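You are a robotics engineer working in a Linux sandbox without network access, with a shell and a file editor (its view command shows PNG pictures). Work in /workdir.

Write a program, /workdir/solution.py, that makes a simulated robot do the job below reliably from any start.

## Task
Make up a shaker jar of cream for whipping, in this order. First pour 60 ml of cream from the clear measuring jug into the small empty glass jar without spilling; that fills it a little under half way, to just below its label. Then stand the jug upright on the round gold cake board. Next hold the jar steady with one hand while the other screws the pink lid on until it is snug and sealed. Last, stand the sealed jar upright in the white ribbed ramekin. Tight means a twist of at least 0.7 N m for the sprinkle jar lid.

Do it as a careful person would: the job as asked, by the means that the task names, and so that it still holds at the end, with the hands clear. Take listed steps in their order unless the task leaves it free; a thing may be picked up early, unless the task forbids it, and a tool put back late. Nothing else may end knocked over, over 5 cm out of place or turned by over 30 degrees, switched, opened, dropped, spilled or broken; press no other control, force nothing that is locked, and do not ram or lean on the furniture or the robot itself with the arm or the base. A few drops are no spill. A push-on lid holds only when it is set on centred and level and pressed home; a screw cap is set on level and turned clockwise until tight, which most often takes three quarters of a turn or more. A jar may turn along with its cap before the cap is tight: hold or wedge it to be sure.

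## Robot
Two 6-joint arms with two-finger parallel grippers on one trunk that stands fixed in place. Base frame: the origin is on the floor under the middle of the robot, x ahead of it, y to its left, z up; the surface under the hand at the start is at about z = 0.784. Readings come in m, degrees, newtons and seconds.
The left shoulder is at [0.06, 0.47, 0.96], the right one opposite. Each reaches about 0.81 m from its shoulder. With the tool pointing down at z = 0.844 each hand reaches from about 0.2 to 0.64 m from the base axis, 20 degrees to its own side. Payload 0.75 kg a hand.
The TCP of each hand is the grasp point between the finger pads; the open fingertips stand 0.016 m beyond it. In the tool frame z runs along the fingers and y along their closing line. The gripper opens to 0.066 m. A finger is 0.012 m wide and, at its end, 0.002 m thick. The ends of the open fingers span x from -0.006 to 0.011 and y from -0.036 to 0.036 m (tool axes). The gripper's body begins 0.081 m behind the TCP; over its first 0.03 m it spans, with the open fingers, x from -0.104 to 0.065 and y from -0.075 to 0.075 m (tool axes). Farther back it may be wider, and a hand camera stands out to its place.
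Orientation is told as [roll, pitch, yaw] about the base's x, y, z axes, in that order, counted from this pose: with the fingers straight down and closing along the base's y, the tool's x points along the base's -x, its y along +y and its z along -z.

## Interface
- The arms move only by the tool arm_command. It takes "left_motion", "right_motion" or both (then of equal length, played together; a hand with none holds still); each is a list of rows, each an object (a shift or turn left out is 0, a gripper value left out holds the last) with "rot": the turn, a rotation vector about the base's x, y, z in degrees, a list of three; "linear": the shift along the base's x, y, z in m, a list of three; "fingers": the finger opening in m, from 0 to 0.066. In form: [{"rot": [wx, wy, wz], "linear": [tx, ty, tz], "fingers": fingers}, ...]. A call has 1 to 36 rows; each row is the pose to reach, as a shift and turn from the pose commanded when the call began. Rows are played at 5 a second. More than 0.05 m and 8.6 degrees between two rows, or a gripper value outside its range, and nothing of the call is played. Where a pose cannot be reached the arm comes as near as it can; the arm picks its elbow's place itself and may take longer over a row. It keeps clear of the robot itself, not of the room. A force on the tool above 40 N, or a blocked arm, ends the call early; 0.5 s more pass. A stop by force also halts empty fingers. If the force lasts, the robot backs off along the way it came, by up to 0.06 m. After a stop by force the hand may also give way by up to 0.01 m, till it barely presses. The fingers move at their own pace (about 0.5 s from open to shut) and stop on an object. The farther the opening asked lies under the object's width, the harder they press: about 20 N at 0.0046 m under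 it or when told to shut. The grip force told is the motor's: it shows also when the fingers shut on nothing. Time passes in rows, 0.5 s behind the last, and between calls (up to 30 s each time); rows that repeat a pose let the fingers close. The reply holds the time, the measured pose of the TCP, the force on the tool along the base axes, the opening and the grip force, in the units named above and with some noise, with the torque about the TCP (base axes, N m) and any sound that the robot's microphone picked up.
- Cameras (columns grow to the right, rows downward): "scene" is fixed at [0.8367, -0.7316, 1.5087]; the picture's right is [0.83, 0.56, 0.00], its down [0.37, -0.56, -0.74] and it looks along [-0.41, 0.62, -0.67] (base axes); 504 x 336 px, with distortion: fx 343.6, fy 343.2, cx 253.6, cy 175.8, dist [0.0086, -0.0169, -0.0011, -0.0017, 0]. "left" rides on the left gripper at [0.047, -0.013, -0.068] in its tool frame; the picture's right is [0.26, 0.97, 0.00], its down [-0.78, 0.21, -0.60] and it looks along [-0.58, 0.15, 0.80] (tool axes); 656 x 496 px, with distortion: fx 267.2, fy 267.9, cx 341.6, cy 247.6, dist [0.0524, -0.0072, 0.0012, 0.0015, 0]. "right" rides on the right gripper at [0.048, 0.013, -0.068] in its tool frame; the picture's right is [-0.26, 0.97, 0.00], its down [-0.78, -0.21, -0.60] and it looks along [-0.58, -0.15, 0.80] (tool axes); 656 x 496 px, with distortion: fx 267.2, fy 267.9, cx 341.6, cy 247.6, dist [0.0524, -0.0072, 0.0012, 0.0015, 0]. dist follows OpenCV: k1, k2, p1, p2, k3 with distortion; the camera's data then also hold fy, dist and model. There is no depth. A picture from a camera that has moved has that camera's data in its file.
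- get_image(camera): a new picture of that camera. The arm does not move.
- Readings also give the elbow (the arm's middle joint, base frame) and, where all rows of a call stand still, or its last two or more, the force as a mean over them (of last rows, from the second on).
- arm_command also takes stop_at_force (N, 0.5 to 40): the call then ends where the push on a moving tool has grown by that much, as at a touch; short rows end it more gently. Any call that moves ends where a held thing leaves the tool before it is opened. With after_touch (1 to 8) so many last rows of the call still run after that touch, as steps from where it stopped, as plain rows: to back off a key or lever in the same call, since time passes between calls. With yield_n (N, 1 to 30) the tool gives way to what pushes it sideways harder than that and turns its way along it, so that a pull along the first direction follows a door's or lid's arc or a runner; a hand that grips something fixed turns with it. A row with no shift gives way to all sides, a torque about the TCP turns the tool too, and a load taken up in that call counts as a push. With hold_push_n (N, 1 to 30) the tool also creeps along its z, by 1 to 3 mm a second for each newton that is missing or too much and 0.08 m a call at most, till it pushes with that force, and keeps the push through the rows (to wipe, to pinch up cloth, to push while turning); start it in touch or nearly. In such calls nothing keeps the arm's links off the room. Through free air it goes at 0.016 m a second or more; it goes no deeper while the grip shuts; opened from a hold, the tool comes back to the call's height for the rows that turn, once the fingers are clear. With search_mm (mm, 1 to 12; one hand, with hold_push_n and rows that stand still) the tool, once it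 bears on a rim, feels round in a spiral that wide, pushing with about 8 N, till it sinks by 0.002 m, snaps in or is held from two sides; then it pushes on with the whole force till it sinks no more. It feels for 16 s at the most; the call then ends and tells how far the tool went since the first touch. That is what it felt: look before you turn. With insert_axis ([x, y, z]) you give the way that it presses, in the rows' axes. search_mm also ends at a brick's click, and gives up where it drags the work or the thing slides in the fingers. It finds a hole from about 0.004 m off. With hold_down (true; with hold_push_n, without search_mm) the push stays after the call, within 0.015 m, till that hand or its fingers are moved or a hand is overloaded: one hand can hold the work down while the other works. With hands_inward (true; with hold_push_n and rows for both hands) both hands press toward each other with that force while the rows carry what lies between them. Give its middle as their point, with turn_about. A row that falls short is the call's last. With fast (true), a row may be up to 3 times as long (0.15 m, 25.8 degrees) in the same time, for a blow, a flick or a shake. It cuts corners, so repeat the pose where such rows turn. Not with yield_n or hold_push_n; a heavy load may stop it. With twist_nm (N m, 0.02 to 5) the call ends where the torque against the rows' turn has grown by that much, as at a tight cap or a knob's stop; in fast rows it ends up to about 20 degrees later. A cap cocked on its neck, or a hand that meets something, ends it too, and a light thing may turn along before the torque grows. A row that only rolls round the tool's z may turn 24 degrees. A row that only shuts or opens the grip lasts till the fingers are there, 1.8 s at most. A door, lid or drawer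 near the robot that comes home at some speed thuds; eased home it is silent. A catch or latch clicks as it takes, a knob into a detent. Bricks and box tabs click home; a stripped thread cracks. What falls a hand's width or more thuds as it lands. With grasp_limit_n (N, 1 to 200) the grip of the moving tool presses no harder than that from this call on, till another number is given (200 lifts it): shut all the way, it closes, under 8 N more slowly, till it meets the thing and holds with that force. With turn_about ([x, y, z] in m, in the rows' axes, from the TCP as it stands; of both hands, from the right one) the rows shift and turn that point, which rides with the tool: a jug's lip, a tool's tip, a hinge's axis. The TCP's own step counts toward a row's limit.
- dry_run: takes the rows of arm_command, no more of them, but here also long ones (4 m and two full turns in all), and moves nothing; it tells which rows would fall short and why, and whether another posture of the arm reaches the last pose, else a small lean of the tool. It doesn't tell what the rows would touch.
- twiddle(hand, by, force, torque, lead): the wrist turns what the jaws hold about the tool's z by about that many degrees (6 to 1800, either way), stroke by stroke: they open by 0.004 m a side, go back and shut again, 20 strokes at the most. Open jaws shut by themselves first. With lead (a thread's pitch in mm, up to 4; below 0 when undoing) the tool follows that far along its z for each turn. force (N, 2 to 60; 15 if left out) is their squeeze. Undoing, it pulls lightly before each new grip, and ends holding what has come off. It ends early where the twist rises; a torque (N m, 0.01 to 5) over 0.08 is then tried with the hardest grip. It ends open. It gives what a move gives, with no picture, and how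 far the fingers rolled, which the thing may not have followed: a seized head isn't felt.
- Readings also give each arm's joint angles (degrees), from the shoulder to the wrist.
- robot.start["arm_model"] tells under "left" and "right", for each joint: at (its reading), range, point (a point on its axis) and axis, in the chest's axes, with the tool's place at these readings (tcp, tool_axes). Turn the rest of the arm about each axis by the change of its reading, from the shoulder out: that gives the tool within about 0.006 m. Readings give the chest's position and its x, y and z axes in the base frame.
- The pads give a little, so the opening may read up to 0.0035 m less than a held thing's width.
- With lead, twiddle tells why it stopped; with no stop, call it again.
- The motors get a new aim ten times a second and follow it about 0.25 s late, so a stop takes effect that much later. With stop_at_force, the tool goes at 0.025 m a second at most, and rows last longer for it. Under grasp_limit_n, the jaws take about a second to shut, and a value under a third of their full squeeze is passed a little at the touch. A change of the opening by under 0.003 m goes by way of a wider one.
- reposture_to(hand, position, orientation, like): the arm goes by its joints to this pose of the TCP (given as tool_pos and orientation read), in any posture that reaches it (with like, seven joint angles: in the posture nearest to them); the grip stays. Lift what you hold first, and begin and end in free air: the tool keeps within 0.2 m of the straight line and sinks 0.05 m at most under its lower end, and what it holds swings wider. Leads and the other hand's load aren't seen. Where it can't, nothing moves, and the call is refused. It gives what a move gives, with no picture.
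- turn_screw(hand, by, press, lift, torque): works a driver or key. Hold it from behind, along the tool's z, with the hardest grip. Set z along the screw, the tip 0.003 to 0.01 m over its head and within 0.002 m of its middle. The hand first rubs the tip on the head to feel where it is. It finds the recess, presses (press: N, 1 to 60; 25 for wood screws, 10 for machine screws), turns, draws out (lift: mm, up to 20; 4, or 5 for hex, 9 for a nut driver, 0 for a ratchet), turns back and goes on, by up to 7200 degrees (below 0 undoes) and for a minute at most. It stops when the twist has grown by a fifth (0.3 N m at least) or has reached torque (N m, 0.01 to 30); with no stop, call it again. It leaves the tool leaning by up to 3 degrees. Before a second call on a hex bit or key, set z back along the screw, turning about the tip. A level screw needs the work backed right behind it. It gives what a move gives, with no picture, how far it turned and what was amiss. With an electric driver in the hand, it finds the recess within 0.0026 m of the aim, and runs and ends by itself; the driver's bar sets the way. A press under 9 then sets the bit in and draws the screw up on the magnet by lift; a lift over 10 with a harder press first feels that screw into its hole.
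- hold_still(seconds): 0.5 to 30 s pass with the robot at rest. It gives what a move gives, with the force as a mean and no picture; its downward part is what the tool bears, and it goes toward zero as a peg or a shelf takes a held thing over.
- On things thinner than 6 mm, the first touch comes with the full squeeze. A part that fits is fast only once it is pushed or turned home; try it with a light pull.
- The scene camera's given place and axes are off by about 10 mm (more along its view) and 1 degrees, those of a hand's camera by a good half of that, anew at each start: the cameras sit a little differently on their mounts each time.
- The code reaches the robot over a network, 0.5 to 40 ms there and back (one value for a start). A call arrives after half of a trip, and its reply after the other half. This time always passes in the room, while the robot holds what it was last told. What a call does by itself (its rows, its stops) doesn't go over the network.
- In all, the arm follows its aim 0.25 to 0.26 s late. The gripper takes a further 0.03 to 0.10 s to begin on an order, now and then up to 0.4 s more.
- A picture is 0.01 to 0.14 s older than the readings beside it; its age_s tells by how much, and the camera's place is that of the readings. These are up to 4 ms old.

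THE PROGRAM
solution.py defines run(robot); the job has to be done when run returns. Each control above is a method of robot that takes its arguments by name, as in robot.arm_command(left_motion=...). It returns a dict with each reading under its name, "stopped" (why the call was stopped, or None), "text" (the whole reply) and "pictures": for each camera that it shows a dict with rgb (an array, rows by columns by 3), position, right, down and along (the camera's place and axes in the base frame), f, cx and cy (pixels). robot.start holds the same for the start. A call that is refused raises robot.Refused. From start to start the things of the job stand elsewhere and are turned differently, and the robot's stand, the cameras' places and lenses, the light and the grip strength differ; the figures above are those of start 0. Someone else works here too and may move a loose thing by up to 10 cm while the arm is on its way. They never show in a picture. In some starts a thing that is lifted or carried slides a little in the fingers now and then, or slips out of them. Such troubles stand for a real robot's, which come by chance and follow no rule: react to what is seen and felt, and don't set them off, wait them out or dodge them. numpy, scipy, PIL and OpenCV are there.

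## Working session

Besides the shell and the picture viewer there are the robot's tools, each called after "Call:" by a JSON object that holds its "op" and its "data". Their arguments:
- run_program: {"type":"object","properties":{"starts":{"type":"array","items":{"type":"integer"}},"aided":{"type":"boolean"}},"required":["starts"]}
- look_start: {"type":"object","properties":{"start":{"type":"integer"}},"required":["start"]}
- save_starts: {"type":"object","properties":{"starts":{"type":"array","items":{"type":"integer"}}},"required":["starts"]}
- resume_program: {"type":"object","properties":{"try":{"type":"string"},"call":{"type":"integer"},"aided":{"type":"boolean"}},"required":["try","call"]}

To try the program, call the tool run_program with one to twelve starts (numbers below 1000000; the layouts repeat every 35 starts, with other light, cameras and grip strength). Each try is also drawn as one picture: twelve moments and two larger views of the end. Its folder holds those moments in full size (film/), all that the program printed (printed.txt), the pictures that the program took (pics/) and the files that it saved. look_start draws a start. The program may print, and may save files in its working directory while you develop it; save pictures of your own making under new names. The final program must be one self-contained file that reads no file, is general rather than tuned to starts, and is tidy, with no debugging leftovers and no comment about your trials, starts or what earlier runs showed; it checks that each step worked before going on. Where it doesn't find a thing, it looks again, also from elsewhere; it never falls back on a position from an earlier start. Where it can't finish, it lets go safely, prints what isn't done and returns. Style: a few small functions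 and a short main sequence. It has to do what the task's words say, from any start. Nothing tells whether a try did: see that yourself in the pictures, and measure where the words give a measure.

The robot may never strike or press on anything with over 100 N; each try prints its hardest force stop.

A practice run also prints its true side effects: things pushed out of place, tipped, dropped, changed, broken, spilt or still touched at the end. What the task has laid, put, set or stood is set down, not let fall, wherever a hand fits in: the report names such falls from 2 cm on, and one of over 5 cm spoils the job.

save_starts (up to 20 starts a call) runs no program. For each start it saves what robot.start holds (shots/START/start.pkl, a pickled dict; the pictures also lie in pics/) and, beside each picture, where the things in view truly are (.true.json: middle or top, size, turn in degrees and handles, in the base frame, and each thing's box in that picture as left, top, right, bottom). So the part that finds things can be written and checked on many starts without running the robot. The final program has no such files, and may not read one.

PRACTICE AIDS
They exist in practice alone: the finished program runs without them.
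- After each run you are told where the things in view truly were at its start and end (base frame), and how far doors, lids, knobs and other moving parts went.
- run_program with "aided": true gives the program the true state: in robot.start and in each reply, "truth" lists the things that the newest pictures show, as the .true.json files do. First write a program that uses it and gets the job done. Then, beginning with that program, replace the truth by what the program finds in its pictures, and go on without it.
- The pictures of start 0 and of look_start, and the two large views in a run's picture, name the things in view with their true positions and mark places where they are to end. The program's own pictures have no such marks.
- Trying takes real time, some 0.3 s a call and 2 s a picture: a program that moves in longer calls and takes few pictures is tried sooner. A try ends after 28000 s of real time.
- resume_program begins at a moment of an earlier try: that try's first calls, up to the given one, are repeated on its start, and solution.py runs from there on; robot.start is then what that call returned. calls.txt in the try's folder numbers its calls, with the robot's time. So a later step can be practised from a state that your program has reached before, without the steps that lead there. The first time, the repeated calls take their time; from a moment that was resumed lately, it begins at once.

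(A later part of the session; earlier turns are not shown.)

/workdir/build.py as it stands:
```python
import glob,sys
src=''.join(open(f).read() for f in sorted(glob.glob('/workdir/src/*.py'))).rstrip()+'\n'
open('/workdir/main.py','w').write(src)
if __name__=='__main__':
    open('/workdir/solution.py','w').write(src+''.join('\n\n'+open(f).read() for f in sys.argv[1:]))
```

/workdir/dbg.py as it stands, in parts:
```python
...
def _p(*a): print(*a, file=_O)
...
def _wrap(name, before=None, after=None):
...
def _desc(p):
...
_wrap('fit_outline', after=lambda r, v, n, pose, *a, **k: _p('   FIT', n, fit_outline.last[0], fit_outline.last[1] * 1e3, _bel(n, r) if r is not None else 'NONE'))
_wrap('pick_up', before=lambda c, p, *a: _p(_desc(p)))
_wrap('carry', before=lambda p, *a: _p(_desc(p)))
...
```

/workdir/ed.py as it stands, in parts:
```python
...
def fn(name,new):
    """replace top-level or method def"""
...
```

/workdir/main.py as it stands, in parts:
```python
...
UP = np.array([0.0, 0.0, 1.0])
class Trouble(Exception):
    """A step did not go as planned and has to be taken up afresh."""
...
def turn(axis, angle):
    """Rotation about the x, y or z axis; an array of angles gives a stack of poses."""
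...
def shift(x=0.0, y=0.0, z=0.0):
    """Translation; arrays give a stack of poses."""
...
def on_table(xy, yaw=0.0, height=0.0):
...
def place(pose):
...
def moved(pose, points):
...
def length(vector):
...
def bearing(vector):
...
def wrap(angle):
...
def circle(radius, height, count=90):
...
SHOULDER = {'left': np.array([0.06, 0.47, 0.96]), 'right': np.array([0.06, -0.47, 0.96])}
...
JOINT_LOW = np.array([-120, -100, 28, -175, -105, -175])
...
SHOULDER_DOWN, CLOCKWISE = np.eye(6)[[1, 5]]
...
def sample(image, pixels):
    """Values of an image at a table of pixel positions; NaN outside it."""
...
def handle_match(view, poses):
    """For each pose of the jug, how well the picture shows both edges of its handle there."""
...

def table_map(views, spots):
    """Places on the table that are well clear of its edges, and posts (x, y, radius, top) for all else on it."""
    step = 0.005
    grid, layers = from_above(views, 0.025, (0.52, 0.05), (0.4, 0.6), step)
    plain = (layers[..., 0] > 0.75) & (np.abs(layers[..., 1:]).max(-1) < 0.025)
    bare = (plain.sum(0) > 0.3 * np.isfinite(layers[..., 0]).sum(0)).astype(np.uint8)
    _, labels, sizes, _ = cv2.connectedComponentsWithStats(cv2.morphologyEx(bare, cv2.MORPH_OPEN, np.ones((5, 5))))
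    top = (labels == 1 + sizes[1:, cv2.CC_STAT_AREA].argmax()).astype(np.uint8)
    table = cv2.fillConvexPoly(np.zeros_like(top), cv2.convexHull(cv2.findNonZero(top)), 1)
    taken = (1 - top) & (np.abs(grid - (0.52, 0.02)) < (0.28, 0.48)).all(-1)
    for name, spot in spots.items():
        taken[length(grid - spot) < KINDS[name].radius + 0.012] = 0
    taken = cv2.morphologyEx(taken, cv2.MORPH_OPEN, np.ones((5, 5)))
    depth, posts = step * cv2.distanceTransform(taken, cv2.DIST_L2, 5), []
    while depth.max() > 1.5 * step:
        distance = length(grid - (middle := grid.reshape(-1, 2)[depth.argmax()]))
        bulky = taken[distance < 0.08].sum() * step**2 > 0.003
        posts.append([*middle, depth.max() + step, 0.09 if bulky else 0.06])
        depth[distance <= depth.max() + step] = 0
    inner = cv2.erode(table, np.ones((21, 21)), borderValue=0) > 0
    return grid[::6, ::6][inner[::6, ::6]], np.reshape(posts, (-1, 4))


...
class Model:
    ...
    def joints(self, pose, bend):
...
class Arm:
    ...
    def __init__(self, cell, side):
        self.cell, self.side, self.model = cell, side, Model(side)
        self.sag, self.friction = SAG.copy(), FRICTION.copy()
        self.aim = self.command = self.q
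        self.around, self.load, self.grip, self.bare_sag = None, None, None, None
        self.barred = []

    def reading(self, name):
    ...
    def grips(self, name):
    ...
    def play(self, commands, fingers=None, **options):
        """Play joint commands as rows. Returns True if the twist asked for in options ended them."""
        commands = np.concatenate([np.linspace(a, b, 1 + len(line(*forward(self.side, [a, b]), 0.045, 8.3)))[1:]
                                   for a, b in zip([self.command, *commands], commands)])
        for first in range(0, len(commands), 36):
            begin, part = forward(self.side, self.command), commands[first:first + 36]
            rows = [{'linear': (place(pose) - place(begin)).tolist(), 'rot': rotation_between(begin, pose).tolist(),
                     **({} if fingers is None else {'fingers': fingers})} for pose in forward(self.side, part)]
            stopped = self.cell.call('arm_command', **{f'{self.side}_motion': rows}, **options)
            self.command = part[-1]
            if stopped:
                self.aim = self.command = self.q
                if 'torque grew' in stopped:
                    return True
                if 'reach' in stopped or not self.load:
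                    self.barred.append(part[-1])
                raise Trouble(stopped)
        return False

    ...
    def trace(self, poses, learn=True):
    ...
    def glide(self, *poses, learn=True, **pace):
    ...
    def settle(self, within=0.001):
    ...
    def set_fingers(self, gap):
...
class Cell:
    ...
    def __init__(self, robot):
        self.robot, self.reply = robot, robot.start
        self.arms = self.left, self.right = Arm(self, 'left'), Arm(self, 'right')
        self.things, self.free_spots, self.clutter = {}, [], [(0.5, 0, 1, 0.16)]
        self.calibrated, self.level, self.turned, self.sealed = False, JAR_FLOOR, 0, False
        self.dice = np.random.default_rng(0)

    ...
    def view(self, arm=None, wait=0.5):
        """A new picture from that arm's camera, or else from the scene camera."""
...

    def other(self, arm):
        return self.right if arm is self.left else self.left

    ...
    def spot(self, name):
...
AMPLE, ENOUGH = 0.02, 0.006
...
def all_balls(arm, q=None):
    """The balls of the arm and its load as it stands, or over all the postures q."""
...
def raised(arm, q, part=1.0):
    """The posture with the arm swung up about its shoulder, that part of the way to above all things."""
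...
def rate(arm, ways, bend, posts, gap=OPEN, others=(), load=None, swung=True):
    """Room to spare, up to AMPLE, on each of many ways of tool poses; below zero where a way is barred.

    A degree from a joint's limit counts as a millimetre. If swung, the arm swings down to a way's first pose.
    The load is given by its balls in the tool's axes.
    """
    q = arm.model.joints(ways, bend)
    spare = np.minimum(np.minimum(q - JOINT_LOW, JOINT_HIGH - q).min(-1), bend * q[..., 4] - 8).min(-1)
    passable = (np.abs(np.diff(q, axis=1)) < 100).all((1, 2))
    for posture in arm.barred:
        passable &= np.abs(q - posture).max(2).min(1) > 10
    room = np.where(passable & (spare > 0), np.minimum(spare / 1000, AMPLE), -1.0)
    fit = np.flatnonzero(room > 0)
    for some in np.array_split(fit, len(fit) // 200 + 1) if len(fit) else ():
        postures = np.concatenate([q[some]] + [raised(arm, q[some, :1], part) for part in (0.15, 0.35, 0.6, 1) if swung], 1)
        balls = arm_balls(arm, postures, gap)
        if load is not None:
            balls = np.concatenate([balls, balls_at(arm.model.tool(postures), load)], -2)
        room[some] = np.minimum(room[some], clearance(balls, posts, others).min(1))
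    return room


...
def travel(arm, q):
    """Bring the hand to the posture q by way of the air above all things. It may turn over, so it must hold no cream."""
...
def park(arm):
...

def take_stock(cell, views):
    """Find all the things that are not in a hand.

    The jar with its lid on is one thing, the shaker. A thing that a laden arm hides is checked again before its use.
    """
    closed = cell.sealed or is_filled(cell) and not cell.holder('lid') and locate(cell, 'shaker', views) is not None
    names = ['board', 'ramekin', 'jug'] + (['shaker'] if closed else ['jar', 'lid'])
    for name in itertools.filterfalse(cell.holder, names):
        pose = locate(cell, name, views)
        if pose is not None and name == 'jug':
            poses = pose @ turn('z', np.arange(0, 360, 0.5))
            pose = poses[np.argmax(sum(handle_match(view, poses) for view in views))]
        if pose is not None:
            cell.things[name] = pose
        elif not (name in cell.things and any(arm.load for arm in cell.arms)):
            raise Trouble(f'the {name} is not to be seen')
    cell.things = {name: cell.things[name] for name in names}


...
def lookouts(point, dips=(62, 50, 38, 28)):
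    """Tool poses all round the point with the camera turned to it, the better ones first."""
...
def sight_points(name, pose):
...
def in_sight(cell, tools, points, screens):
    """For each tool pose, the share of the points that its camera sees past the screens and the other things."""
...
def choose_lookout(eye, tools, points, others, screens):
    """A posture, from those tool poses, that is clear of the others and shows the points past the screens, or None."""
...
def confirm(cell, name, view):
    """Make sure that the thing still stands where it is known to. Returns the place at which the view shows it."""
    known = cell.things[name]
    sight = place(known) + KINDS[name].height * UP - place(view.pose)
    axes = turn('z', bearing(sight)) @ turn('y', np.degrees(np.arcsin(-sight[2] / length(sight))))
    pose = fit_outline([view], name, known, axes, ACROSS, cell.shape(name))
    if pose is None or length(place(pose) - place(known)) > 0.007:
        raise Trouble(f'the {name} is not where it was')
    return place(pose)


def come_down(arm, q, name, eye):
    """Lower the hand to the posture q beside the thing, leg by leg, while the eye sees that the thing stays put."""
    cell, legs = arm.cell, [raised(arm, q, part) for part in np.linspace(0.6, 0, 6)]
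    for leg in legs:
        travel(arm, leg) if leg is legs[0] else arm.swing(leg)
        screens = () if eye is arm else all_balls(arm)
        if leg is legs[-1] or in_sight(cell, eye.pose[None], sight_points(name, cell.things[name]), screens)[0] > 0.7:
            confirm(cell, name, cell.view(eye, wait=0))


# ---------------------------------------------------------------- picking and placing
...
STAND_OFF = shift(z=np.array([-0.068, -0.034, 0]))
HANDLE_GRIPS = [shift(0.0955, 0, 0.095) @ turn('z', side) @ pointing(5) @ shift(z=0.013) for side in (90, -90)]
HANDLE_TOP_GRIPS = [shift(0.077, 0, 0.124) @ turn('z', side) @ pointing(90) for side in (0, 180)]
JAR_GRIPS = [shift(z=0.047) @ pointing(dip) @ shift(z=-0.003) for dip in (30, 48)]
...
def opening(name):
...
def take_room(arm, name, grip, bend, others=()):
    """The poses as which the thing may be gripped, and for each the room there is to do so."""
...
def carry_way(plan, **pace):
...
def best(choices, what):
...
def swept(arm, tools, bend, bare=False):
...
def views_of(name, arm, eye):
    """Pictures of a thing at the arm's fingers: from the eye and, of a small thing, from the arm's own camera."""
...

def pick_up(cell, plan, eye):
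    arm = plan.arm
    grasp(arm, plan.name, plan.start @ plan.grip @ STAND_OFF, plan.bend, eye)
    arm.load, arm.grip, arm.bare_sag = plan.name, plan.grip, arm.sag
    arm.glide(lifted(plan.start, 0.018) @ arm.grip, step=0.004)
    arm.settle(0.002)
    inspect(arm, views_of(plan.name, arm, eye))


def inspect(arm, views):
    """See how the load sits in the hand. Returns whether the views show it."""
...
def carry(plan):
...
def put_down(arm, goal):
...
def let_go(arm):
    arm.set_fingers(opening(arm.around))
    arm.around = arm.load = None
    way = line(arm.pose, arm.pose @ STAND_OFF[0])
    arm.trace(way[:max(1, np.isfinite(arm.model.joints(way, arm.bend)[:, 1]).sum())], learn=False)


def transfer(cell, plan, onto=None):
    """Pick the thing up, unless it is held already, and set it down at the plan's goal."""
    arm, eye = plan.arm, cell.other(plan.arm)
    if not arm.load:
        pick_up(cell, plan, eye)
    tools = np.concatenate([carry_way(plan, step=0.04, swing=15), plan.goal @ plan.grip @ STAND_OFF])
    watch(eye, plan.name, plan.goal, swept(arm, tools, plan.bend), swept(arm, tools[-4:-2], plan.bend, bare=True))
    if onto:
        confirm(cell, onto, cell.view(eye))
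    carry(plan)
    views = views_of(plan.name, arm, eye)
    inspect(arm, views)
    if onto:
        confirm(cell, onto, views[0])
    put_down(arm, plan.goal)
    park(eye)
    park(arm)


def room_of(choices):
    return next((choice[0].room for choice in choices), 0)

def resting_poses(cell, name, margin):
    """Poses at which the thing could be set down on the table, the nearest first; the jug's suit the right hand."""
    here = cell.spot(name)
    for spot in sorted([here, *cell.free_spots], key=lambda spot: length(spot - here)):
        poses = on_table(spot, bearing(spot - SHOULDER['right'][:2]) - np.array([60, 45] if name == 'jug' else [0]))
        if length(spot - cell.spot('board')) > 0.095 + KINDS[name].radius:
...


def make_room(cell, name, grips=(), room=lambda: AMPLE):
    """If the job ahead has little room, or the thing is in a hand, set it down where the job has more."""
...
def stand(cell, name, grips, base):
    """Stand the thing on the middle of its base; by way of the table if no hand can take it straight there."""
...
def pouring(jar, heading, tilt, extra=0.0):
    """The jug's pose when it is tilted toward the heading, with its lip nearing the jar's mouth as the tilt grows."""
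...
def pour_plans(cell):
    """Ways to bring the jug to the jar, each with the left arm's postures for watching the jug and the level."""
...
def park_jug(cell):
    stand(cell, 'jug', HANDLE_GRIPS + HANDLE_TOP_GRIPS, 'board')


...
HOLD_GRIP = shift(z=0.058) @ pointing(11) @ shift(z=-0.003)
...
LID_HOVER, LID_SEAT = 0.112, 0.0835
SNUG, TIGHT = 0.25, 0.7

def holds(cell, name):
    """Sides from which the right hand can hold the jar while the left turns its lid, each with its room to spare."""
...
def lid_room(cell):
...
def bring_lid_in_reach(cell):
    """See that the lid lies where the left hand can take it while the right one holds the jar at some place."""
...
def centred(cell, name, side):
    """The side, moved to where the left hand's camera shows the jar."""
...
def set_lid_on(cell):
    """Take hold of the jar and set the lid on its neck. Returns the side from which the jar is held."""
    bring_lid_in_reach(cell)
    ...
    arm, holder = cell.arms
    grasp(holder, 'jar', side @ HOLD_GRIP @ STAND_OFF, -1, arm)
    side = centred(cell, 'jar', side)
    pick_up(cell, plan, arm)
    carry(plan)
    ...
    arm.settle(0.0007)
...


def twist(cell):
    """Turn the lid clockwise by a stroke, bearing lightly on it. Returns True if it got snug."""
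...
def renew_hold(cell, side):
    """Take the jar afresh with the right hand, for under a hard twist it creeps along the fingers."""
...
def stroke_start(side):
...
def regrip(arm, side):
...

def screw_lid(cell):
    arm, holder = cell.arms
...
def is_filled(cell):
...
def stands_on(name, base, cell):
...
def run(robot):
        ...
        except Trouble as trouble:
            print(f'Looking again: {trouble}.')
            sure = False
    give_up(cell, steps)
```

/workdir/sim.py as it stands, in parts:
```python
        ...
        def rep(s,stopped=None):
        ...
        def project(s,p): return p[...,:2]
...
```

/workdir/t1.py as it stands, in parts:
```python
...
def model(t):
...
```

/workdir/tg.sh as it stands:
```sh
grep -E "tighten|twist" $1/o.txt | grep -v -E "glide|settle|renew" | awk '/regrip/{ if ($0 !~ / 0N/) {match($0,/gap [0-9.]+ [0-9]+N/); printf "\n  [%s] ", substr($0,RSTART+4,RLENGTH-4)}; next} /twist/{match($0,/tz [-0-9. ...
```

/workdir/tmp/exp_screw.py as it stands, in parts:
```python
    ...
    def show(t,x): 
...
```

```bash
cd /workdir && cat exp.py; ls runs | tr '\n' ' '; for r in 028_start0 028_start27 029_start0 029_start27 030_start19; do echo $r; bash tg.sh runs/$r | cut -c1-200; done; grep -h "force" runs/030_start13/calls.txt | head -3; sed -n '630,634p' runs/030_start13/calls.txt | cut -c1-300
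```

```text
def _load(robot):
    import glob
    cell = Cell(robot)
    s = next(s for s in (0, 6, 11, 27, 34, 2) if np.abs(np.subtract(pickle.load(open(f'/workdir/shots/{s}/start.pkl', 'rb'))['left_tool_pos'], robot.start['left_tool_pos'])).max() < 0.001)
    f = sorted(glob.glob(sorted(glob.glob(f'/workdir/runs/01[79]_start{s}'))[-1] + '/state_*.pkl'), key=lambda f: int(f.split('state_')[1].split('_')[0]))[1]
    d, arms, n = pickle.load(open(f, 'rb')); vars(cell).update(d); cell.level = JAR_FLOOR
    for a, (v, e) in zip(cell.arms, arms): a.model.errors = e; a.jump(PARKED)
    look_around(cell)
    return cell

def _say(cell, tag):
    t = _S['truth']; r = cell.reply; j = place(np.linalg.inv(cell.right.pose) @ shift(*(t['jar'][:3] + _S['off']))) * 1000
    _p(f"   X {tag}: rel {wrap(t['jar'][3]-t['lid'][3]-_S['rel0']-180)+180:.0f} jar y{t['jar'][3]:.0f} t{t['jar'][4]} z{t['jar'][2]*1000-784:.0f} depth {-j[2]:.0f} L {r['left_wrist_torque'][2]} q6 {cell.left.q[5]:.0f} g{cell.left.gap*1000:.1f} R {r['right_wrist_torque'][2]} g{cell.right.gap*1000:.1f} {r['right_grip_force']:.0f}N")

def _depth(cell): return -place(np.linalg.inv(cell.right.pose) @ shift(*(_S['truth']['jar'][:3] + _S['off'] + [0, 0, .01])))[2] * 1000
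def _steps(cell, tag, n=10):
    T = [f'd{_depth(cell):.0f} g{cell.right.gap*1000:.1f} y{_S["truth"]["jar"][3]:.0f}:']; hi = 0
    for _ in range(n):
        y = _S['truth']['jar'][3]
        cell.left.play([cell.left.command + [0, 0, 0, 0, 0, 4]]); T.append(f"{cell.reply['left_wrist_torque'][2]*100:.0f}/{wrap(y-_S['truth']['jar'][3]):.0f}/{cell.right.gap*1e4-400:.0f}")
        hi += cell.reply['left_wrist_torque'][2] > .9
        if hi > 2: break
    _p('   X', tag, *T, f'd{_depth(cell):.0f} t{_S["truth"]["jar"][4]}')


def _lid():
    t = _S['truth']; d = (np.subtract(t['lid'][:3], t['jar'][:3]) * 1000).round().astype(int); return f"({d[0]},{d[1]},{d[2]} t{t['lid'][4]})"
def _run(robot):
    cell = _load(robot); arm, holder = cell.arms
    for _ in range(3):
        try: side = set_lid_on(cell); break
        except Trouble: clear_hands(cell); look_around(cell); set_loads_down(cell)
    _S['off'] = np.r_[cell.spot('shaker') - _S['truth']['jar'][:2], 0]
    def _seat(o):
        o += ['down', _lid()]; regrip(arm, side); o += ['regrip', _lid()]; n = 0
        while _S['truth']['lid'][4] > 4 and n < 4: twist(cell); regrip(arm, side); o += [_lid()]; n += 1
        if n: arm.set_fingers(.06); arm.play([arm.command + (0, 0, 0, 0, 0, 80)]); arm.set_fingers(0); arm.play([arm.command - (0, 0, 0, 0, 0, 80)])
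        _p('   Y', *o)
    _seat(['first'])
    for a in (0, 90, 180, 270):
        arm.glide(shift(z=0.028) @ arm.pose, step=0.004); arm.load, arm.grip = 'lid', LID_GRIPS[0]; inspect(arm, [cell.view(arm)])
        if _S['truth']['jar'][2] > .84: _p('   Y lifted'); arm.load = None; lower(arm, .028); break
        arm.glide(shift(*place(turn('z', a) @ shift(0.0015))) @ lifted(side, 0.101) @ turn('z', STROKE_START) @ arm.grip, step=0.004); arm.settle(0.0007); o = [a, 'over', _lid()]
        lower(arm, 0.102 - LID_SEAT); arm.load = None; _seat(o)
    cell.turned = 0
    for _ in range(7):
        regrip(arm, side)
        if twist(cell): break
    tighten(cell, side)
    for press in (0, 2.5, 4):
        side = renew_hold(cell, side); regrip(arm, side); arm.play([arm.command + (0, press, 0, 0, 0, 0)])
        _steps(cell, f'press {press} F{cell.reply["left_force"]}', 9)
003_start0 004_start0 004_start1 005_start16 006_start16 007_start16 007_start22 007_start41 008_start16 009_start16 010_start16 011_start41 012_start41 013_start41 014_start0 014_start6 015_start0 015_start6 016_start0 016_start11 016_start27 016_start34 017_start0 017_start11 017_start2 017_start27 017_start34 017_start6 018_start0 018_start11 018_start27 018_start3 018_start34 018_start6 019_start0 019_start11 019_start27 019_start34 019_start6 020_start0 020_start34 021_start0 021_start34 022_start0 022_start6 023_start27 023_start34 024_start27 024_start34 025_start0 025_start27 026_start0 026_start11 026_start18 026_start22 026_start30 026_start8 027_start30 028_start0 028_start27 029_start0 029_start11 029_start27 030_start12 030_start13 030_start18 030_start19 030_start25 030_start30 030_start4 030_start7 028_start0
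T0.03 T0.09 T0.11 T0.08 T-0.48 
028_start27
T0.14 T0.14 T0.16 T0.12 T0.12 T-0.53 
029_start0
T0.15 T0.02 T-0.32 T-0.01 T 
  [] T T 
029_start27
T0.11 T-0.01 T0.14 T0.11 T0.12 T-0.53 
  [42.5 29N] 44//-94 59/153t0/-97 67/153t0/-101 72//-105 69/150t0/-109 74/146t0/-113 54/141t1/-117 
  [42.5 29N] 66/140t0/-118 87/137t0/-122 49/132t1/-127 57/128t1/-131 62/124t2/-135 92/121t1/-138 
030_start19
T0.11 T0.09 T0.12 T-0.57 
  [42.5 26N] -5/1t0/ 55/0t0/13 65/-1t0/9 70/-3t0/5 67/-4t0/1 73//-2 65/-8t0/-7 38/-13t0/-12 7// 
  [42.1 26N] -5//-11 24/-16t0/-14 32/-20t0/-18 53/-23t1/-21 66/-26t1/-24 46/-31t2/-29 56/-34t2/-32 70/-37t2/-35 35/-37t3/-35 
  [42.5 26N] 5// 42/-39t0/-38 56/-43t0/-41 56/-47t0/-45 49/-51t0/-49 82/-54t0/-52 59/-58t0/-56 63/-62t0/-60 20// 
  [42.5 26N] 0//-60 66/-63t0/-61 60/-67t0/-65 59/-71t0/-69 60/-75t0/-73 53/-79t0/-78 62/-83t0/-81 71/-86t0/-85 31/-87t0/ 
630 815.5 s arm_command
631 816.6 s arm_command
632 817.6 s hold_still
633 817.6 s get_image
634 819.1 s arm_command
```

```bash
cd /workdir && grep -hE "   X press|   X [a-z]+ *[0-9]* d[0-9]" runs/029_*/o.txt | cut -c1-200; echo; grep -E "   X " runs/028_*/o.txt runs/025_*/o.txt | grep -v regrip | cut -c6-210 | head -40
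```

```text
   X press 0 F[14.5, -16.8, 4.1] d-2 g49.7 y-135: 61/1/99 74/3/97 62/3/99 76/1/97 81/0/97 45/0/97 61/1/97 22/0/97 47/0/97 d-3 t3
   X press 2.5 F[-10.9, 13.0, 6.0] d0 g48.6 y-143: 51/2/84 66/3/81 75/4/79 67/4/81 96/3/82 89/4/84 59/5/73 70/4/72 78/4/72 d5 t0
   X press 4 F[-11.1, 10.0, 17.0] d-0 g48.8 y-176: 70/0/88 70/0/88 84/1/88 83/2/84 65/4/82 76/4/81 103/2/82 97/3/86 57/5/77 d3 t0
   X press 0 F[-2.0, 4.8, -1.0] d-4 g49.9 y122: 45/2/99 61/4/95 77/3/95 51/5/88 59/4/76 74/3/76 92/3/76 56/5/72 63/4/64 d9 t5

028_start0/o.txt:   X 8 0.059 0 d0 g49.4 y40: 41/2/94 56/0/91 61/4/89 68/2/89 56/2/89 34/5/75 57/3/73 68/1/73 66/1/73 88/2/75 52/5/70 36/5/64 57/3/59 d15 t2
028_start0/o.txt:   X 12 0.054 0 d2 g49.7 y5: 57/1/97 60/4/97 64/4/97 59/3/97 43/5/86 45/4/83 59/4/83 67/3/83 58/4/86 54/5/73 56/3/70 60/2/70 72/1/70 d11 t4
028_start0/o.txt:   X 12 0.059 0 d-0 g50.0 y-37: 46/0/100 48/0/100 55/1/100 38/4/94 45/4/89 47/4/83 55/3/83 27/5/78 53/3/75 53/4/73 71/3/73 73/3/73 63/3/73 d12 t8
028_start0/o.txt:   X 16 0.056 0 d1 g50.0 y-75: 30/2/97 35/4/89 59/3/86 95/1/86 97/2/89 96/1/89 d6 t8
028_start0/o.txt:   X 8 0.059 0.003 d3 g48.9 y-87: 47/0/89 53/0/89 63/1/89 40/5/78 49/3/73 63/4/73 69/3/78 57/2/78 42/5/70 41/4/62 66/2/62 32/2/59 40/1/59 d15 t5
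028_start0/o.txt:   X 22 0.055 0 d0 g49.7 y-118: 71/1/97 97/2/97 102/1/97 133/0/100 d0 t3
028_start0/o.txt:   X 12 0.054 0.003 d5 g49.7 y-121: 64/1/97 24/5/83 47/4/83 43/4/78 58/3/81 43/5/70 49/3/67 49/4/67 54/3/64 68/3/67 57/4/67 51/4/67 36/5/62 d18 t8
028_start0/o.txt:   X 12 0.054 -0.012 d-12 g51.0 y-169: 32/3/105 43/4/100 43/3/100 72/3/97 33/3/100 39/0/97 46/0/97 59/1/100 46/0/100 13/5/97 23/4/83 30/4/75 39/3/70 d-20 t1
028_start0/o.txt:   X 12 0.054 0.012 d12 g46.7 y157: 39/2/64 66/1/62 47/4/62 60/4/62 66/2/64 88/0/62 65/0/62 63/0/62 62/1/62 56/0/64 32/0/64 28/1/64 29/0/64 d13 t5
028_start27/o.txt:   X 8 0.059 0 d-1 g48.8 y125: 59/0/88 66/0/88 69/1/88 68/1/88 35/4/80 48/4/72 71/3/72 74/2/72 80/0/72 91/0/72 104/1/72 56/6/68 45/4/60 d11 t3
028_start27/o.txt:   X 12 0.054 0 d0 g48.8 y98: 71/0/88 73/4/84 68/5/76 64/4/72 89/3/68 113/2/68 94/0/68 102/0/68 d8 t2
028_start27/o.txt:   X 12 0.059 0 d-0 g48.4 y82: 50/1/84 60/3/80 72/4/80 56/3/76 44/5/68 79/2/72 51/5/68 61/4/64 102/1/64 86/1/64 88/4/60 75/4/60 67/4/56 d14 t6
028_start27/o.txt:   X 16 0.056 0 d0 g48.8 y41: 45/2/84 77/3/84 74/3/80 94/4/72 114/3/72 128/3/72 d6 t4
028_start27/o.txt:   X 8 0.059 0.003 d4 g47.2 y26: 48/1/68 75/3/68 118/1/68 107/0/68 115/0/68 d7 t0
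028_start27/o.txt:   X 22 0.055 0 d1 g49.1 y22: 49/2/88 108/2/84 130/3/84 152/3/91 d2 t1
028_start27/o.txt:   X 12 0.054 0.003 d3 g48.0 y12: 83/0/80 100/2/80 82/4/80 84/4/72 60/5/68 80/3/64 112/2/64 133/0/64 d9 t2
028_start27/o.txt:   X 12 0.054 -0.012 d-11 g50.7 y-6: 67/1/107 102/2/111 89/5/115 82/4/111 67/5/111 55/4/99 88/3/95 101/3/95 96/4/99 d-18 t1
028_start27/o.txt:   X 12 0.054 0.012 d12 g45.6 y-36: 77/1/56 89/3/56 73/5/56 64/4/52 69/4/45 108/2/45 102/4/49 62/6/45 87/3/41 81/3/45 84/4/41 57/5/37 75/3/33 d26 t10
025_start0/o.txt:   X set on(0,-1,47 t5/0): rel 0 jar y41 t0 z46 depth 6 L 0.01 q6 -113 g42.9 R -0.02 g47.3 20N
025_start0/o.txt:   X 0.003 0 over 149 (-2,-4,61 t1/1) down (-1,-3,48 t20/0) 101.2 free 153 (-1,-3,47 t20/0) reset (3,-1,48 t22/1)
025_start0/o.txt:   X 0.003 90 over 176 (2,-2,60 t22/2) down (2,0,59 t21/1) 110.4 free 180 (3,0,48 t22/1) reset (3,1,48 t25/1)
025_start0/o.txt:   X 0.003 180 over 206 (4,1,50 t25/1) down (5,3,48 t26/2) 104.4 free 210 (6,2,48 t27/2) reset (5,2,48 t24/2)
025_start0/o.txt:   X 0.003 270 over 238 (7,3,62 t22/10) down (7,3,47 t13/10) 102.6 free 242 (6,5,44 t10/10) reset (6,6,47 t10/10)
025_start0/o.txt:   X 0.0045 0 over 268 (1,3,61 t10/10) down (4,2,51 t3/11) 105.0 free 272 (3,2,48 t16/11) reset (5,4,46 t9/9)
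025_start0/o.txt:   X fell 0.0045 90 over 297 (-1,10,55 t12/9) down (0,8,53 t8/10) 112.9 free 301 (111,133,-26 t107/10)
025_start27/o.txt:   X set on(0,0,45 t0/0): rel 0 jar y125 t0 z46 depth 7 L -0.05 q6 -146 g42.9 R -0.09 g46.4 29N
025_start27/o.txt:   X 0.003 0 over 85 (0,-4,62 t0/0) down (1,-7,51 t11/0) 105.2 free 89 (1,-8,48 t32/0) reset (1,-4,49 t26/2)
025_start27/o.txt:   X 0.003 90 over 116 (-3,-2,64 t26/2) down (1,-4,48 t25/2) 100.6 free 120 (0,-4,48 t25/2) reset (0,-3,49 t25/2)
025_start27/o.txt:   X fell 0.003 180 over 138 (0,2,67 t25/2) down (0,5,52 t11/0) 101.4 free 142 (46,167,-25 t51/0)
```

```bash
cd /workdir && cat > e1.py <<'E'
from ed import *
rep("""            if stopped:
                self.aim = self.command = self.q
""","""            if stopped:
                self.aim, self.command = self.q, self.q + self.sag
""")
rep("""            self.aim = self.command = self.q
            raise Trouble(stopped or""","""            self.aim, self.command = self.q, self.q + self.sag
            raise Trouble(stopped or""")
rep("""    arm.trace(way[:max(1, np.isfinite(arm.model.joints(way, arm.bend)[:, 1]).sum())], learn=False)""",
"""    in_reach = arm.model.joints(way, arm.bend)[:, 2] > JOINT_LOW[2]
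    arm.trace(way[:max(1, in_reach.sum())], learn=False)""")
rep("""    passable = (np.abs(np.diff(q, axis=1)) < 100).all((1, 2))
    for posture in arm.barred:
        passable &= np.abs(q - posture).max(2).min(1) > 10
    room = np.where(passable & (spare > 0), np.minimum(spare / 1000, AMPLE), -1.0)
""","""    passable = (np.abs(np.diff(q, axis=1)) < 100).all((1, 2))
    room = np.where(passable & (spare > 0), np.minimum(spare / 1000, AMPLE), -1.0)
    for posture in arm.stopped_at:
        room[(np.abs(q - posture).max(2).min(1) < 10) & (room > ENOUGH)] = 1.05 * ENOUGH
""")
rep("self.barred = []","self.stopped_at = []")
rep("self.barred.append(","self.stopped_at.append(")
rep("""    A degree from a joint's limit counts as a millimetre. If swung, the arm swings down to a way's first pose.
    The load is given by its balls in the tool's axes.""","""    A degree from a joint's limit counts as a millimetre, and where the arm was stopped before there is just enough.
    If swung, the arm swings down to a way's first pose. The load is given by its balls in the tool's axes.""")
rep("""def table_map(""",'''NUMERALS = np.concatenate([circle(0.0505 + 0.066 * height, height, 180)[135:142] for height in (0.036, 0.0665, 0.095, 0.121)])


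def scale_match(view, poses):
    """For each pose of the jug, how well the picture shows the red numerals of its scale there."""
    on, above, below = (sample(view.colour, view.project(moved(poses, NUMERALS + rise * UP)))[..., 1]
                        for rise in (0, 0.008, -0.008))
    return np.clip(np.nan_to_num(on - (above + below) / 2), -0.03, 0.06).mean(1) / 0.03


def table_map(''')
rep("""        if pose is not None and name == 'jug':
            poses = pose @ turn('z', np.arange(0, 360, 0.5))
            pose = poses[np.argmax(sum(handle_match(view, poses) for view in views))]
        if pose is not None:
            cell.things[name] = pose
""","""        if pose is not None:
            cell.things[name] = turned_jug(cell, pose, views) if name == 'jug' else pose
""")
rep("""def take_stock(""",'''def turned_jug(cell, pose, views):
    """The pose, turned as the jug's handle and scale show. That has to be plain as long as the jug is needed."""
    poses = pose @ turn('z', np.arange(0, 360, 0.5))
    match = np.mean([handle_match(view, poses) + scale_match(view, poses) for view in views], 0)
    if match.max() < 0.25 and not (is_filled(cell) and stands_on('jug', 'board', cell)):
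        raise Trouble('the handle of the jug is not to be seen')
    return poses[match.argmax()]


def take_stock(''')
fn('watch','''
def watch(arm, name, pose, others, screens):
    """Choose the eye for the arm's work, and return it.

    That is the other hand, brought to where it sees the thing at that pose past the screens and is clear of the others.
    If there is no such place, it is the arm itself.
    """
    eye, points = arm.cell.other(arm), sight_points(name, pose)
    q = choose_lookout(eye, lookouts(points.mean(0)), points, others, screens)
    if q is None:
        park(eye)
        return arm
    travel(eye, q)
    return eye
''')
rep("length(place(pose) - place(known)) > 0.007:","length(place(pose) - place(known)) > 0.0035 + 0.01 * length(sight):")
fn('come_down','''
def come_down(arm, q, name, eye):
    """Lower the hand to the posture q beside the thing, leg by leg, while the eye sees that the thing stays put."""
    cell, go = arm.cell, partial(travel, arm)
    for part in np.linspace(0.6, 0, 6):
        go(raised(arm, q, part))
        go, screens = arm.swing, () if eye is arm else all_balls(arm)
        if not part or in_sight(cell, eye.pose[None], sight_points(name, cell.things[name]), screens)[0] > 0.7:
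            confirm(cell, name, cell.view(eye, wait=0))
''')
fn('grasp','''
def grasp(arm, name, way, bend, alone=False):
    """Approach the thing through three tool poses and close the hand. Returns the eye that saw the thing stay put."""
    cell, q, eye = arm.cell, arm.model.joints(way, bend), arm
    arm.set_fingers(opening(name))
    if not alone:
        park(arm)
        postures = [*q, *(raised(arm, q[0], part) for part in (0.3, 0.6, 1))]
        eye = watch(arm, name, cell.things[name], all_balls(arm, postures), all_balls(arm, q[:2]))
    come_down(arm, q[0], name, eye)
    arm.around = name
    arm.glide(way[1])
    arm.settle(0.0015)
    confirm(cell, name, cell.view(eye, wait=0))
    arm.glide(way[2], step=0.006, learn=False)
    arm.set_fingers(0)
    if not arm.grips(name):
        raise Trouble(f'the fingers missed the {name}')
    return eye
''')
rep("""def pick_up(cell, plan, eye):
    arm = plan.arm
    grasp(arm, plan.name, plan.start @ plan.grip @ STAND_OFF, plan.bend, eye)
""","""def pick_up(plan, alone=False):
    arm = plan.arm
    eye = grasp(arm, plan.name, plan.start @ plan.grip @ STAND_OFF, plan.bend, alone)
""")
fn('transfer','''
def transfer(cell, plan, onto=None):
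    """Pick the thing up, unless it is held already, and set it down at the plan's goal."""
    arm = plan.arm
    if not arm.load:
        pick_up(plan)
    tools = np.concatenate([carry_way(plan, step=0.04, swing=15), plan.goal @ plan.grip @ STAND_OFF])
    screens = swept(arm, tools[-4:-2], plan.bend, bare=True)
    eye = watch(arm, plan.name, plan.goal, swept(arm, tools, plan.bend), screens)
    if onto and eye is not arm:
        confirm(cell, onto, cell.view(eye))
    carry(plan)
    views = views_of(plan.name, arm, eye)
    inspect(arm, views)
    if onto and eye is not arm:
        confirm(cell, onto, views[0])
    put_down(arm, plan.goal)
    park(eye)
    park(arm)
''')
rep("        pick_up(cell, plan, eye)\n    travel","        pick_up(plan)\n    travel")
rep("grasp(holder, 'jar', side @ HOLD_GRIP @ STAND_OFF, -1, arm)","grasp(holder, 'jar', side @ HOLD_GRIP @ STAND_OFF, -1)")
rep("    pick_up(cell, plan, arm)","    pick_up(plan, alone=True)")
rep("_wrap('pick_up', before=lambda c, p, *a: _p(_desc(p)))","_wrap('pick_up', before=lambda p, *a, **k: _p(_desc(p)))\n_wrap('watch', after=lambda r, a, *b: r is a and _p('   OWN EYE'))")
fn('tighten','''
def wrench(arm, press):
    """Bear on the lid, by that angle of the shoulder, and turn it on in small steps. Returns the most twist that it took."""
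    most = 0
    arm.play([arm.command + press * SHOULDER_DOWN])
    for _ in range(7):
        arm.play([arm.command + 4 * CLOCKWISE])
        most = max(most, arm.reading('wrist_torque')[2])
        if most > AMPLY_TIGHT:
            break
    arm.play([arm.command - press * SHOULDER_DOWN - 2 * CLOCKWISE])
    return most


def tighten(cell, side):
    """Turn the snug lid tight. The harder the hand bears on it, the more the table helps to hold the jar."""
    most = 0
    for press in (3, 4, 4.5, 5):
        side = renew_hold(cell, side)
        regrip(cell.left, side)
        most = max(most, wrench(cell.left, press))
        if most > AMPLY_TIGHT:
            break
    return most
''')
rep("SNUG, TIGHT = 0.25, 0.7","SNUG, TIGHT, AMPLY_TIGHT = 0.25, 0.7, 0.86")
fn('screw_lid','''
def take_hold_again(cell):
    """Take hold of the jar that has its lid on already, and of the lid. Returns the side from which the jar is held."""
    make_room(cell, 'shaker', JAR_GRIPS, lambda: next((room for _, room in holds(cell, 'shaker')), 0))
    side, _ = best(iter(holds(cell, 'shaker')), 'hold the jar')
    grasp(cell.right, 'shaker', side @ HOLD_GRIP @ STAND_OFF, -1)
    side = centred(cell, 'shaker', side)
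    grasp(cell.left, 'shaker', shift(z=np.array([0.028, 0.02, 0])) @ stroke_start(side), 1, alone=True)
    return side


def screw_lid(cell):
    side = set_lid_on(cell) if 'lid' in cell.things else take_hold_again(cell)
    for _ in range(10):
        regrip(cell.left, side)
        if twist(cell):
            break
    else:
        raise Trouble('the lid does not take on the thread')
    if tighten(cell, side) < TIGHT:
        raise Trouble('the lid does not get tight')
    cell.sealed = True
''')
E
python e1.py; grep -E "STOCK|PLAN|TROUBLE" runs/030_start18/o.txt | cut -c1-210 | head -12; cat sim.py
```

```text
   STOCK ~board(645.1,-141.2,0.0 y0.0 t0.0) ~ramekin(636.3,94.1,23.0 y0.0 t0.0) ~jug(373.1,-194.1,72.5 y179.5 t0.0) ~jar(397.8,-37.3,46.5 y0.0 t0.0) ~lid(401.7,91.2,7.5 y0.0 t0.0) 
   PLAN lid left +1 ['LID0'] [401.7  91.2]->[420.  50.] turn 25 h18 r9
   PLAN lid left +1 ['LID0'] [401.7  91.2]->[420.  50.] turn 25 h18 r9
   STOCK ~board(645.0,-141.4,0.0 y0.0 t0.0) ~ramekin(636.2,93.5,23.0 y0.0 t0.0) ~jug(373.1,-194.3,72.5 y179.5 t0.0) ~jar(397.5,-37.5,46.5 y0.0 t0.0) ~lid(421.0,48.5,7.5 y0.0 t0.0) 
TROUBLE no way to pour @ pour_cream>best
   STOCK ~board(645.2,-141.0,0.0 y0.0 t0.0) ~ramekin(636.3,93.8,23.0 y0.0 t0.0) ~jug(373.1,-194.2,72.5 y179.5 t0.0) ~jar(397.7,-37.3,46.5 y0.0 t0.0) ~lid(420.9,48.8,7.5 y0.0 t0.0) 
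   PLAN jug right +1 ['HANDLE_TOP1'] [ 387.8 -194.3]->[ 387.8 -194.3] turn 161 h18 r20
   PLAN jug right +1 ['HANDLE_TOP1'] [ 387.8 -194.3]->[ 387.8 -194.3] turn 161 h18 r20
   STOCK ~board(645.2,-141.2,0.0 y0.0 t0.0) ~ramekin(636.6,93.8,23.0 y0.0 t0.0) ~jug(401.7,-203.1,72.5 y-21.0 t0.0) ~jar(397.5,-37.4,46.5 y0.0 t0.0) ~lid(420.9,48.9,7.5 y0.0 t0.0) 
   PLAN jar left +1 ['JAR1'] [397.5 -37.4]->[360. -10.] turn 12 h18 r20
   PLAN jar left +1 ['JAR1'] [397.5 -37.4]->[360. -10.] turn 12 h18 r20
   STOCK ~board(645.3,-141.2,0.0 y0.0 t0.0) ~ramekin(636.6,94.0,23.0 y0.0 t0.0) ~jug(401.6,-203.1,72.5 y-20.5 t0.0) ~jar(359.6,-10.6,46.5 y0.0 t0.0) ~lid(420.9,48.8,7.5 y0.0 t0.0) 
"""Kinematic stand-in with stubbed perception: tests planning and recovery logic only."""
import sys,os,io,contextlib,time,json
os.environ['OMP_NUM_THREADS']=os.environ['OPENBLAS_NUM_THREADS']='1'
import numpy as np
from d import truth
def one(s,seed,slip=0):
    G={'__name__':'sol'}; os.makedirs(f'/workdir/tmp/sim{s}',exist_ok=True); os.chdir(f'/workdir/tmp/sim{s}')
    exec(compile(open('/workdir/main.py').read(),'solution.py','exec'),G); g=type('g',(),{k:staticmethod(v) if callable(v) else v for k,v in G.items() if not k.startswith('__')})
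    rng=np.random.default_rng([s,seed]); t=truth(s%35)
    ap=[x for cam in('left','right','scene') for x in json.load(open(f'/workdir/shots/{s%35}/pics/000_{cam}.true.json'))['things'] if 'apron' in x['name']]
    if 'cup' not in t: t['cup']=(t['board']+t['ramekin'])/2+(.08,.03)
    T={n:g.on_table(t[n],t['yaw'] if n=='jug' else 0) for n in('board','ramekin','jug','jar','lid')}
    clutter=np.array([(*t['cup'],.027,.06)]+[(*a['centre'][:2],.155,.09) for a in ap[:1]])
    rad={'board':.085,'ramekin':.045,'jug':.085,'jar':.026,'shaker':.026,'lid':.022}
    S=dict(level=.003,turn=0,victim=rng.choice(['jug','jar','jar','lid','ramekin','board']) if seed else None,notes=[],clock=0,slip=slip)
    class R:
        class Refused(Exception): pass
        def __init__(s): s.q={h:g.PARKED.copy() for h in('left','right')}; s.cmd={h:s.q[h]+g.SAG for h in s.q}; s.gap={h:.066 for h in s.q}; s.held={}; s.start=s.rep()
        def rep(s,stopped=None):
            r={'stopped':stopped,'text':'','clock':S['clock']}; S['clock']+=1
            for h,q in s.q.items():
                p=g.forward(h,q); r[h+'_tool_pos']=g.place(p); r[h+'_orientation']=g.Rotation.from_matrix((p@g.pointing(90))[:3,:3]).as_euler('xyz',degrees=True)
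                r[h+'_joint angles']=np.insert(q*g.JOINT_SIGNS[h],2,0); r[h+'_finger_gap']=s.gap[h]; r[h+'_grip_force']=0; r[h+'_wrist_torque']=[0,0,float(S['turn']>240)]
            return r
        def go(s,h,cmd,free=False):
            s.cmd[h]=cmd; s.q[h]=cmd-g.SAG if free else np.clip(s.q[h],cmd-g.SAG-g.FRICTION,cmd-g.SAG+g.FRICTION); p=g.forward(h,s.q[h]); loads=[n for n,_ in s.held.values()]
            if h in s.held and s.held[h][0] in T and loads.count(s.held[h][0])==1: T[s.held[h][0]]=p@s.held[h][1]
            if 'lid' in loads and 'jar' in T and g.length(g.place(T['lid'])-g.place(T['jar'])-.082*g.UP)<.007:
                T['shaker']=T.pop('jar'); del T['lid']; s.held={k:('shaker',np.linalg.inv(g.forward(k,s.q[k]))@T['shaker']) for k in s.held}
            v=S['victim']
            if v in T and v not in loads and g.length(g.place(p)-g.place(T[v])-.05*g.UP)<.16:
                balls=np.concatenate([G['all_balls'](a) for a in G['_S']['cell'].arms])
                for k in range(100):
                    a=rng.uniform(0,6.3); x=g.place(T[v])[:2]+rng.uniform(.03,.1)*np.array([np.cos(a),np.sin(a)])
                    if x[0]>.2+rad[v] and all(g.length(x-g.place(T[m])[:2])>rad[v]+rad[m]+.015 for m in T if m!=v) and (g.length(clutter[:,:2]-x)>clutter[:,2]+rad[v]).all() and g.clearance(balls,np.array([[*x,rad[v],g.KINDS[v].top]]),())>0:
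                        T[v]=g.on_table(x,g.bearing(T[v][:2,0])+rng.uniform(-15,15)); S['notes'].append(f'<{v}>'); break
                S['victim']=None
            if h in s.held and S['slip'] and T[s.held[h][0]][2,3]>g.TABLE+.012 and T[s.held[h][0]][2,2]>.99 and rng.random()<.01:
                n=s.held.pop(h)[0]; s.gap[h]=0; s.drop(n); S['slip']-=1; S['notes'].append(f'<slip {n}>'); return 'the held thing left the tool'
        def drop(s,n): T[n]=g.on_table(g.place(T[n]),g.bearing(T[n][:2,0]),G['_S']['cell'].floor(n,g.place(T[n])[:2]))
        def reposture_to(s,hand,position,orientation,like): s.go(hand,np.delete(like,2)*g.JOINT_SIGNS[hand]+getattr(G['_S']['cell'],hand).sag,True); return s.rep()
        def hold_still(s,seconds): return s.rep()
        def get_image(s,camera): return {**s.rep(),'pictures':{camera:None}}
        def arm_command(s,left_motion=None,right_motion=None,twist_nm=None,**k):
            for h,rows in(('left',left_motion),('right',right_motion)):
                b=prev=g.forward(h,s.cmd[h])
                for row in rows or []:
                    p=g.nudge(row['rot'],g.place(b)+row['linear']); p[:3,:3]=p[:3,:3]@b[:3,:3]; rv=g.rotation_between(prev,p)
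                    if g.length(g.place(p)-g.place(prev))>.05 or g.length(rv)>8.6 and not(g.length(rv)<24 and g.length(np.cross(rv,p[:3,2]))<.1): S['notes'].append('<ROW TOO LONG>')
                    prev=p; c=g.inverse(h,p,np.sign(s.cmd[h][4])); q6=s.q[h][5]
                    if np.isnan(c).any(): return s.rep('out of reach')
                    if why:=s.go(h,c): s.cmd[h]=s.q[h]; return s.rep(why)
                    if twist_nm:
                        S['turn']+=s.q[h][5]-q6
                        if S['turn']>240+37*twist_nm: s.cmd[h]=s.q[h]; return s.rep('the torque grew')
                    if 'fingers' in row:
                        if row['fingers']>0:
                            s.gap[h]=row['fingers']
                            if h in s.held:
                                n=s.held.pop(h)[0]
                                if T[n][2,3]>g.TABLE+.02: S['notes'].append(f'<DROPPED {n}>')
                                s.drop(n)
                        elif h not in s.held:
                            s.gap[h]=0; p=g.forward(h,s.q[h])
                            for n,pt,w in(('jug',(.09,0,.11),.005),('jar',(0,0,.05),.05),('lid',(0,0,.015),.042),('shaker',(0,0,.1),.042),('shaker',(0,0,.05),.05)):
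                                if n in T and g.length(g.place(T[n]@g.shift(*pt))-g.place(p))<.024: s.held[h]=n,np.linalg.inv(p)@T[n]; s.gap[h]=w; break
            tilt=np.degrees(np.arccos(min(1,T['jug'][2,2]))); new=.003+(tilt-64)*.007
            if new>S['level']:
                S['level']=new
                if g.length((g.place(T['jug']@g.shift(*g.LIP))-g.place(T['jar']))[:2])>.012 and '<SPILL>' not in S['notes']: S['notes'].append('<SPILL>')
            return s.rep()
    class V:
        def __init__(s,p,arm=None): s.q=arm.q if arm else None; s.pose=arm.pose@g.shift(*g.LENS_AT) if arm else np.eye(4); s.colour=np.zeros((9,9,3),np.float32)
        def project(s,p): return p[...,:2]
    def search(views,name,near=(.48,-.03),span=.42): return g.place(T[name])[:2] if name in T and (np.abs(g.place(T[name])[:2]-near)<span).all() and T[name][2,3]<g.TABLE+.02 else None
    def fit_outline(views,name,pose,*a,**k):
        G['fit_outline'].last=0,np.zeros(3); pose=np.reshape(pose,(-1,4,4))[0]
        if name in T and g.length(d:=g.place(T[name])-g.place(pose))<.012: return g.shift(*d)@pose
    G.update(View=V,search=search,fit_outline=fit_outline,calibrate=lambda *a:{'a':0},handle_match=lambda v,p:p[:,:2,0]@T['jug'][:2,0],cream_level=lambda *a:S['level'],
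        table_map=lambda *a:(np.array([(x,y) for x in np.arange(.27,.8,.03) for y in np.arange(-.4,.4,.03)]),clutter))
    exec(compile(open('/workdir/dbg.py').read().replace("pickle.dump(","(lambda *a:0)("),'solution.py','exec'),G)
    out=io.StringIO(); t0=time.time()
    with contextlib.redirect_stdout(out): G['run'](R())
    o=out.getvalue().replace('Looking again: ','').replace('\n',' '); ok='The sealed' in o
    moves=[l.split()[1] for l in open('o.txt') if 'PLAN' in l][::2]
    return ok and not any(n[1].isupper() for n in S['notes']),f"{s} {S['clock']} {time.time()-t0:.0f}s {','.join(moves)} {' '.join(S['notes'])} {o.split('The sealed')[0][:330]}"+('' if ok else str({n:g.place(p)[:2].round(2).tolist() for n,p in T.items()}))
if __name__=='__main__':
    from multiprocessing import Pool
    seed=int(sys.argv[1]); ss=eval(sys.argv[2]); res=Pool(2).starmap(one,[(s,seed,int(os.environ.get('SLIP',0))) for s in ss],1)
    for ok,l in res:
        if not ok or len(sys.argv)>3: print('ok ' if ok else 'BAD',l)
    print(sum(r[0] for r in res),'of',len(res))
```

```bash
cd /workdir && cat > e1.py <<'E'
from ed import *
rep("""def resting_poses(cell, name, margin):
    \"\"\"Poses at which the thing could be set down on the table, the nearest first; the jug's suit the right hand.\"\"\"
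""","""def handy_turn(spot):
    \"\"\"The way in which the jug's handle should point at that spot, to suit the right hand.\"\"\"
    return bearing(spot - SHOULDER['right'][:2]) - 60


def resting_poses(cell, name, margin):
    \"\"\"Poses at which the thing could be set down on the table, the nearest first.\"\"\"
""")
rep("on_table(spot, bearing(spot - SHOULDER['right'][:2]) - np.array([60, 45] if name == 'jug' else [0]))","on_table(spot, handy_turn(spot) + np.array([0, 15] if name == 'jug' else [0]))")
fn('arrange','''
def jug_room(cell):
    """The room there is to pour or, wherever the jar stands, to take the jug in a way that suits pouring."""
    handy = abs(wrap(bearing(cell.things['jug'][:2, 0]) - handy_turn(cell.spot('jug')))) < 60
    return max(take_room(cell.right, 'jug', HANDLE_GRIPS[0], -1)[1][0] * handy, room_of(pour_plans(cell)))


def arrange(cell):
    """See that the jug, the lid and the jar stand where the hands can work with them."""
    make_room(cell, 'jug', JUG_GRIPS, partial(jug_room, cell))
    bring_lid_in_reach(cell)
    make_room(cell, 'jar', JAR_GRIPS, lambda: (room := lid_room(cell)) and min(room, room_of(pour_plans(cell))))
    if not any(pour_plans(cell)):
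        make_room(cell, 'jug', JUG_GRIPS, lambda: room_of(pour_plans(cell)))
''')
rep("stand(cell, 'jug', HANDLE_GRIPS + HANDLE_TOP_GRIPS, 'board')","stand(cell, 'jug', JUG_GRIPS, 'board')")
rep("HANDLE_TOP_GRIPS = [","JUG_GRIPS = HANDLE_GRIPS + [")
rep("""            print(f'Looking again: {trouble}.')
            sure = False
""","""            cell.note(str(trouble))
            sure = False
""")
rep("""    def other(self, arm):""","""    def note(self, trouble):
        \"\"\"Tell of a trouble. If it came up before, the arms shun their present postures from now on.\"\"\"
        print(f'Looking again: {trouble}.')
        if trouble in self.troubles:
            for arm in self.arms:
                arm.shunned.append(arm.q)
        self.troubles.add(trouble)

    def other(self, arm):""")
rep("        self.dice = np.random.default_rng(0)","        self.dice, self.troubles = np.random.default_rng(0), set()")
rep("arm.stopped_at:","arm.shunned:"); rep("self.stopped_at = []","self.shunned = []"); rep("self.stopped_at.app","self.shunned.app")
rep("and where the arm was stopped before there is just enough","and near a shunned posture there is only just enough")
E
python e1.py
sed -i 's/handle_match=lambda v,p/scale_match=lambda v,p:0,handle_match=lambda v,p/; s/s.cmd\[h\]=s.q\[h\]; return/s.cmd[h]=s.q[h]+g.SAG; return/g' sim.py; cat sims.sh; python build.py dbg.py; bash sims.sh 0 1 4
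```

```text
# usage: sims.sh seeds...
for s in "$@"; do SLIP=$((s%4==3)) python sim.py $s "range(35)" v > tmp/s$s.txt; grep "^BAD" tmp/s$s.txt | head -3 | sed -E 's/^(.{150}).*\{/\1 {/' | cut -c1-290; echo "seed $s: $(tail -1 tmp/s$s.txt)"; done
seed 0: 35 of 35
seed 1: 35 of 35
seed 4: 35 of 35
```

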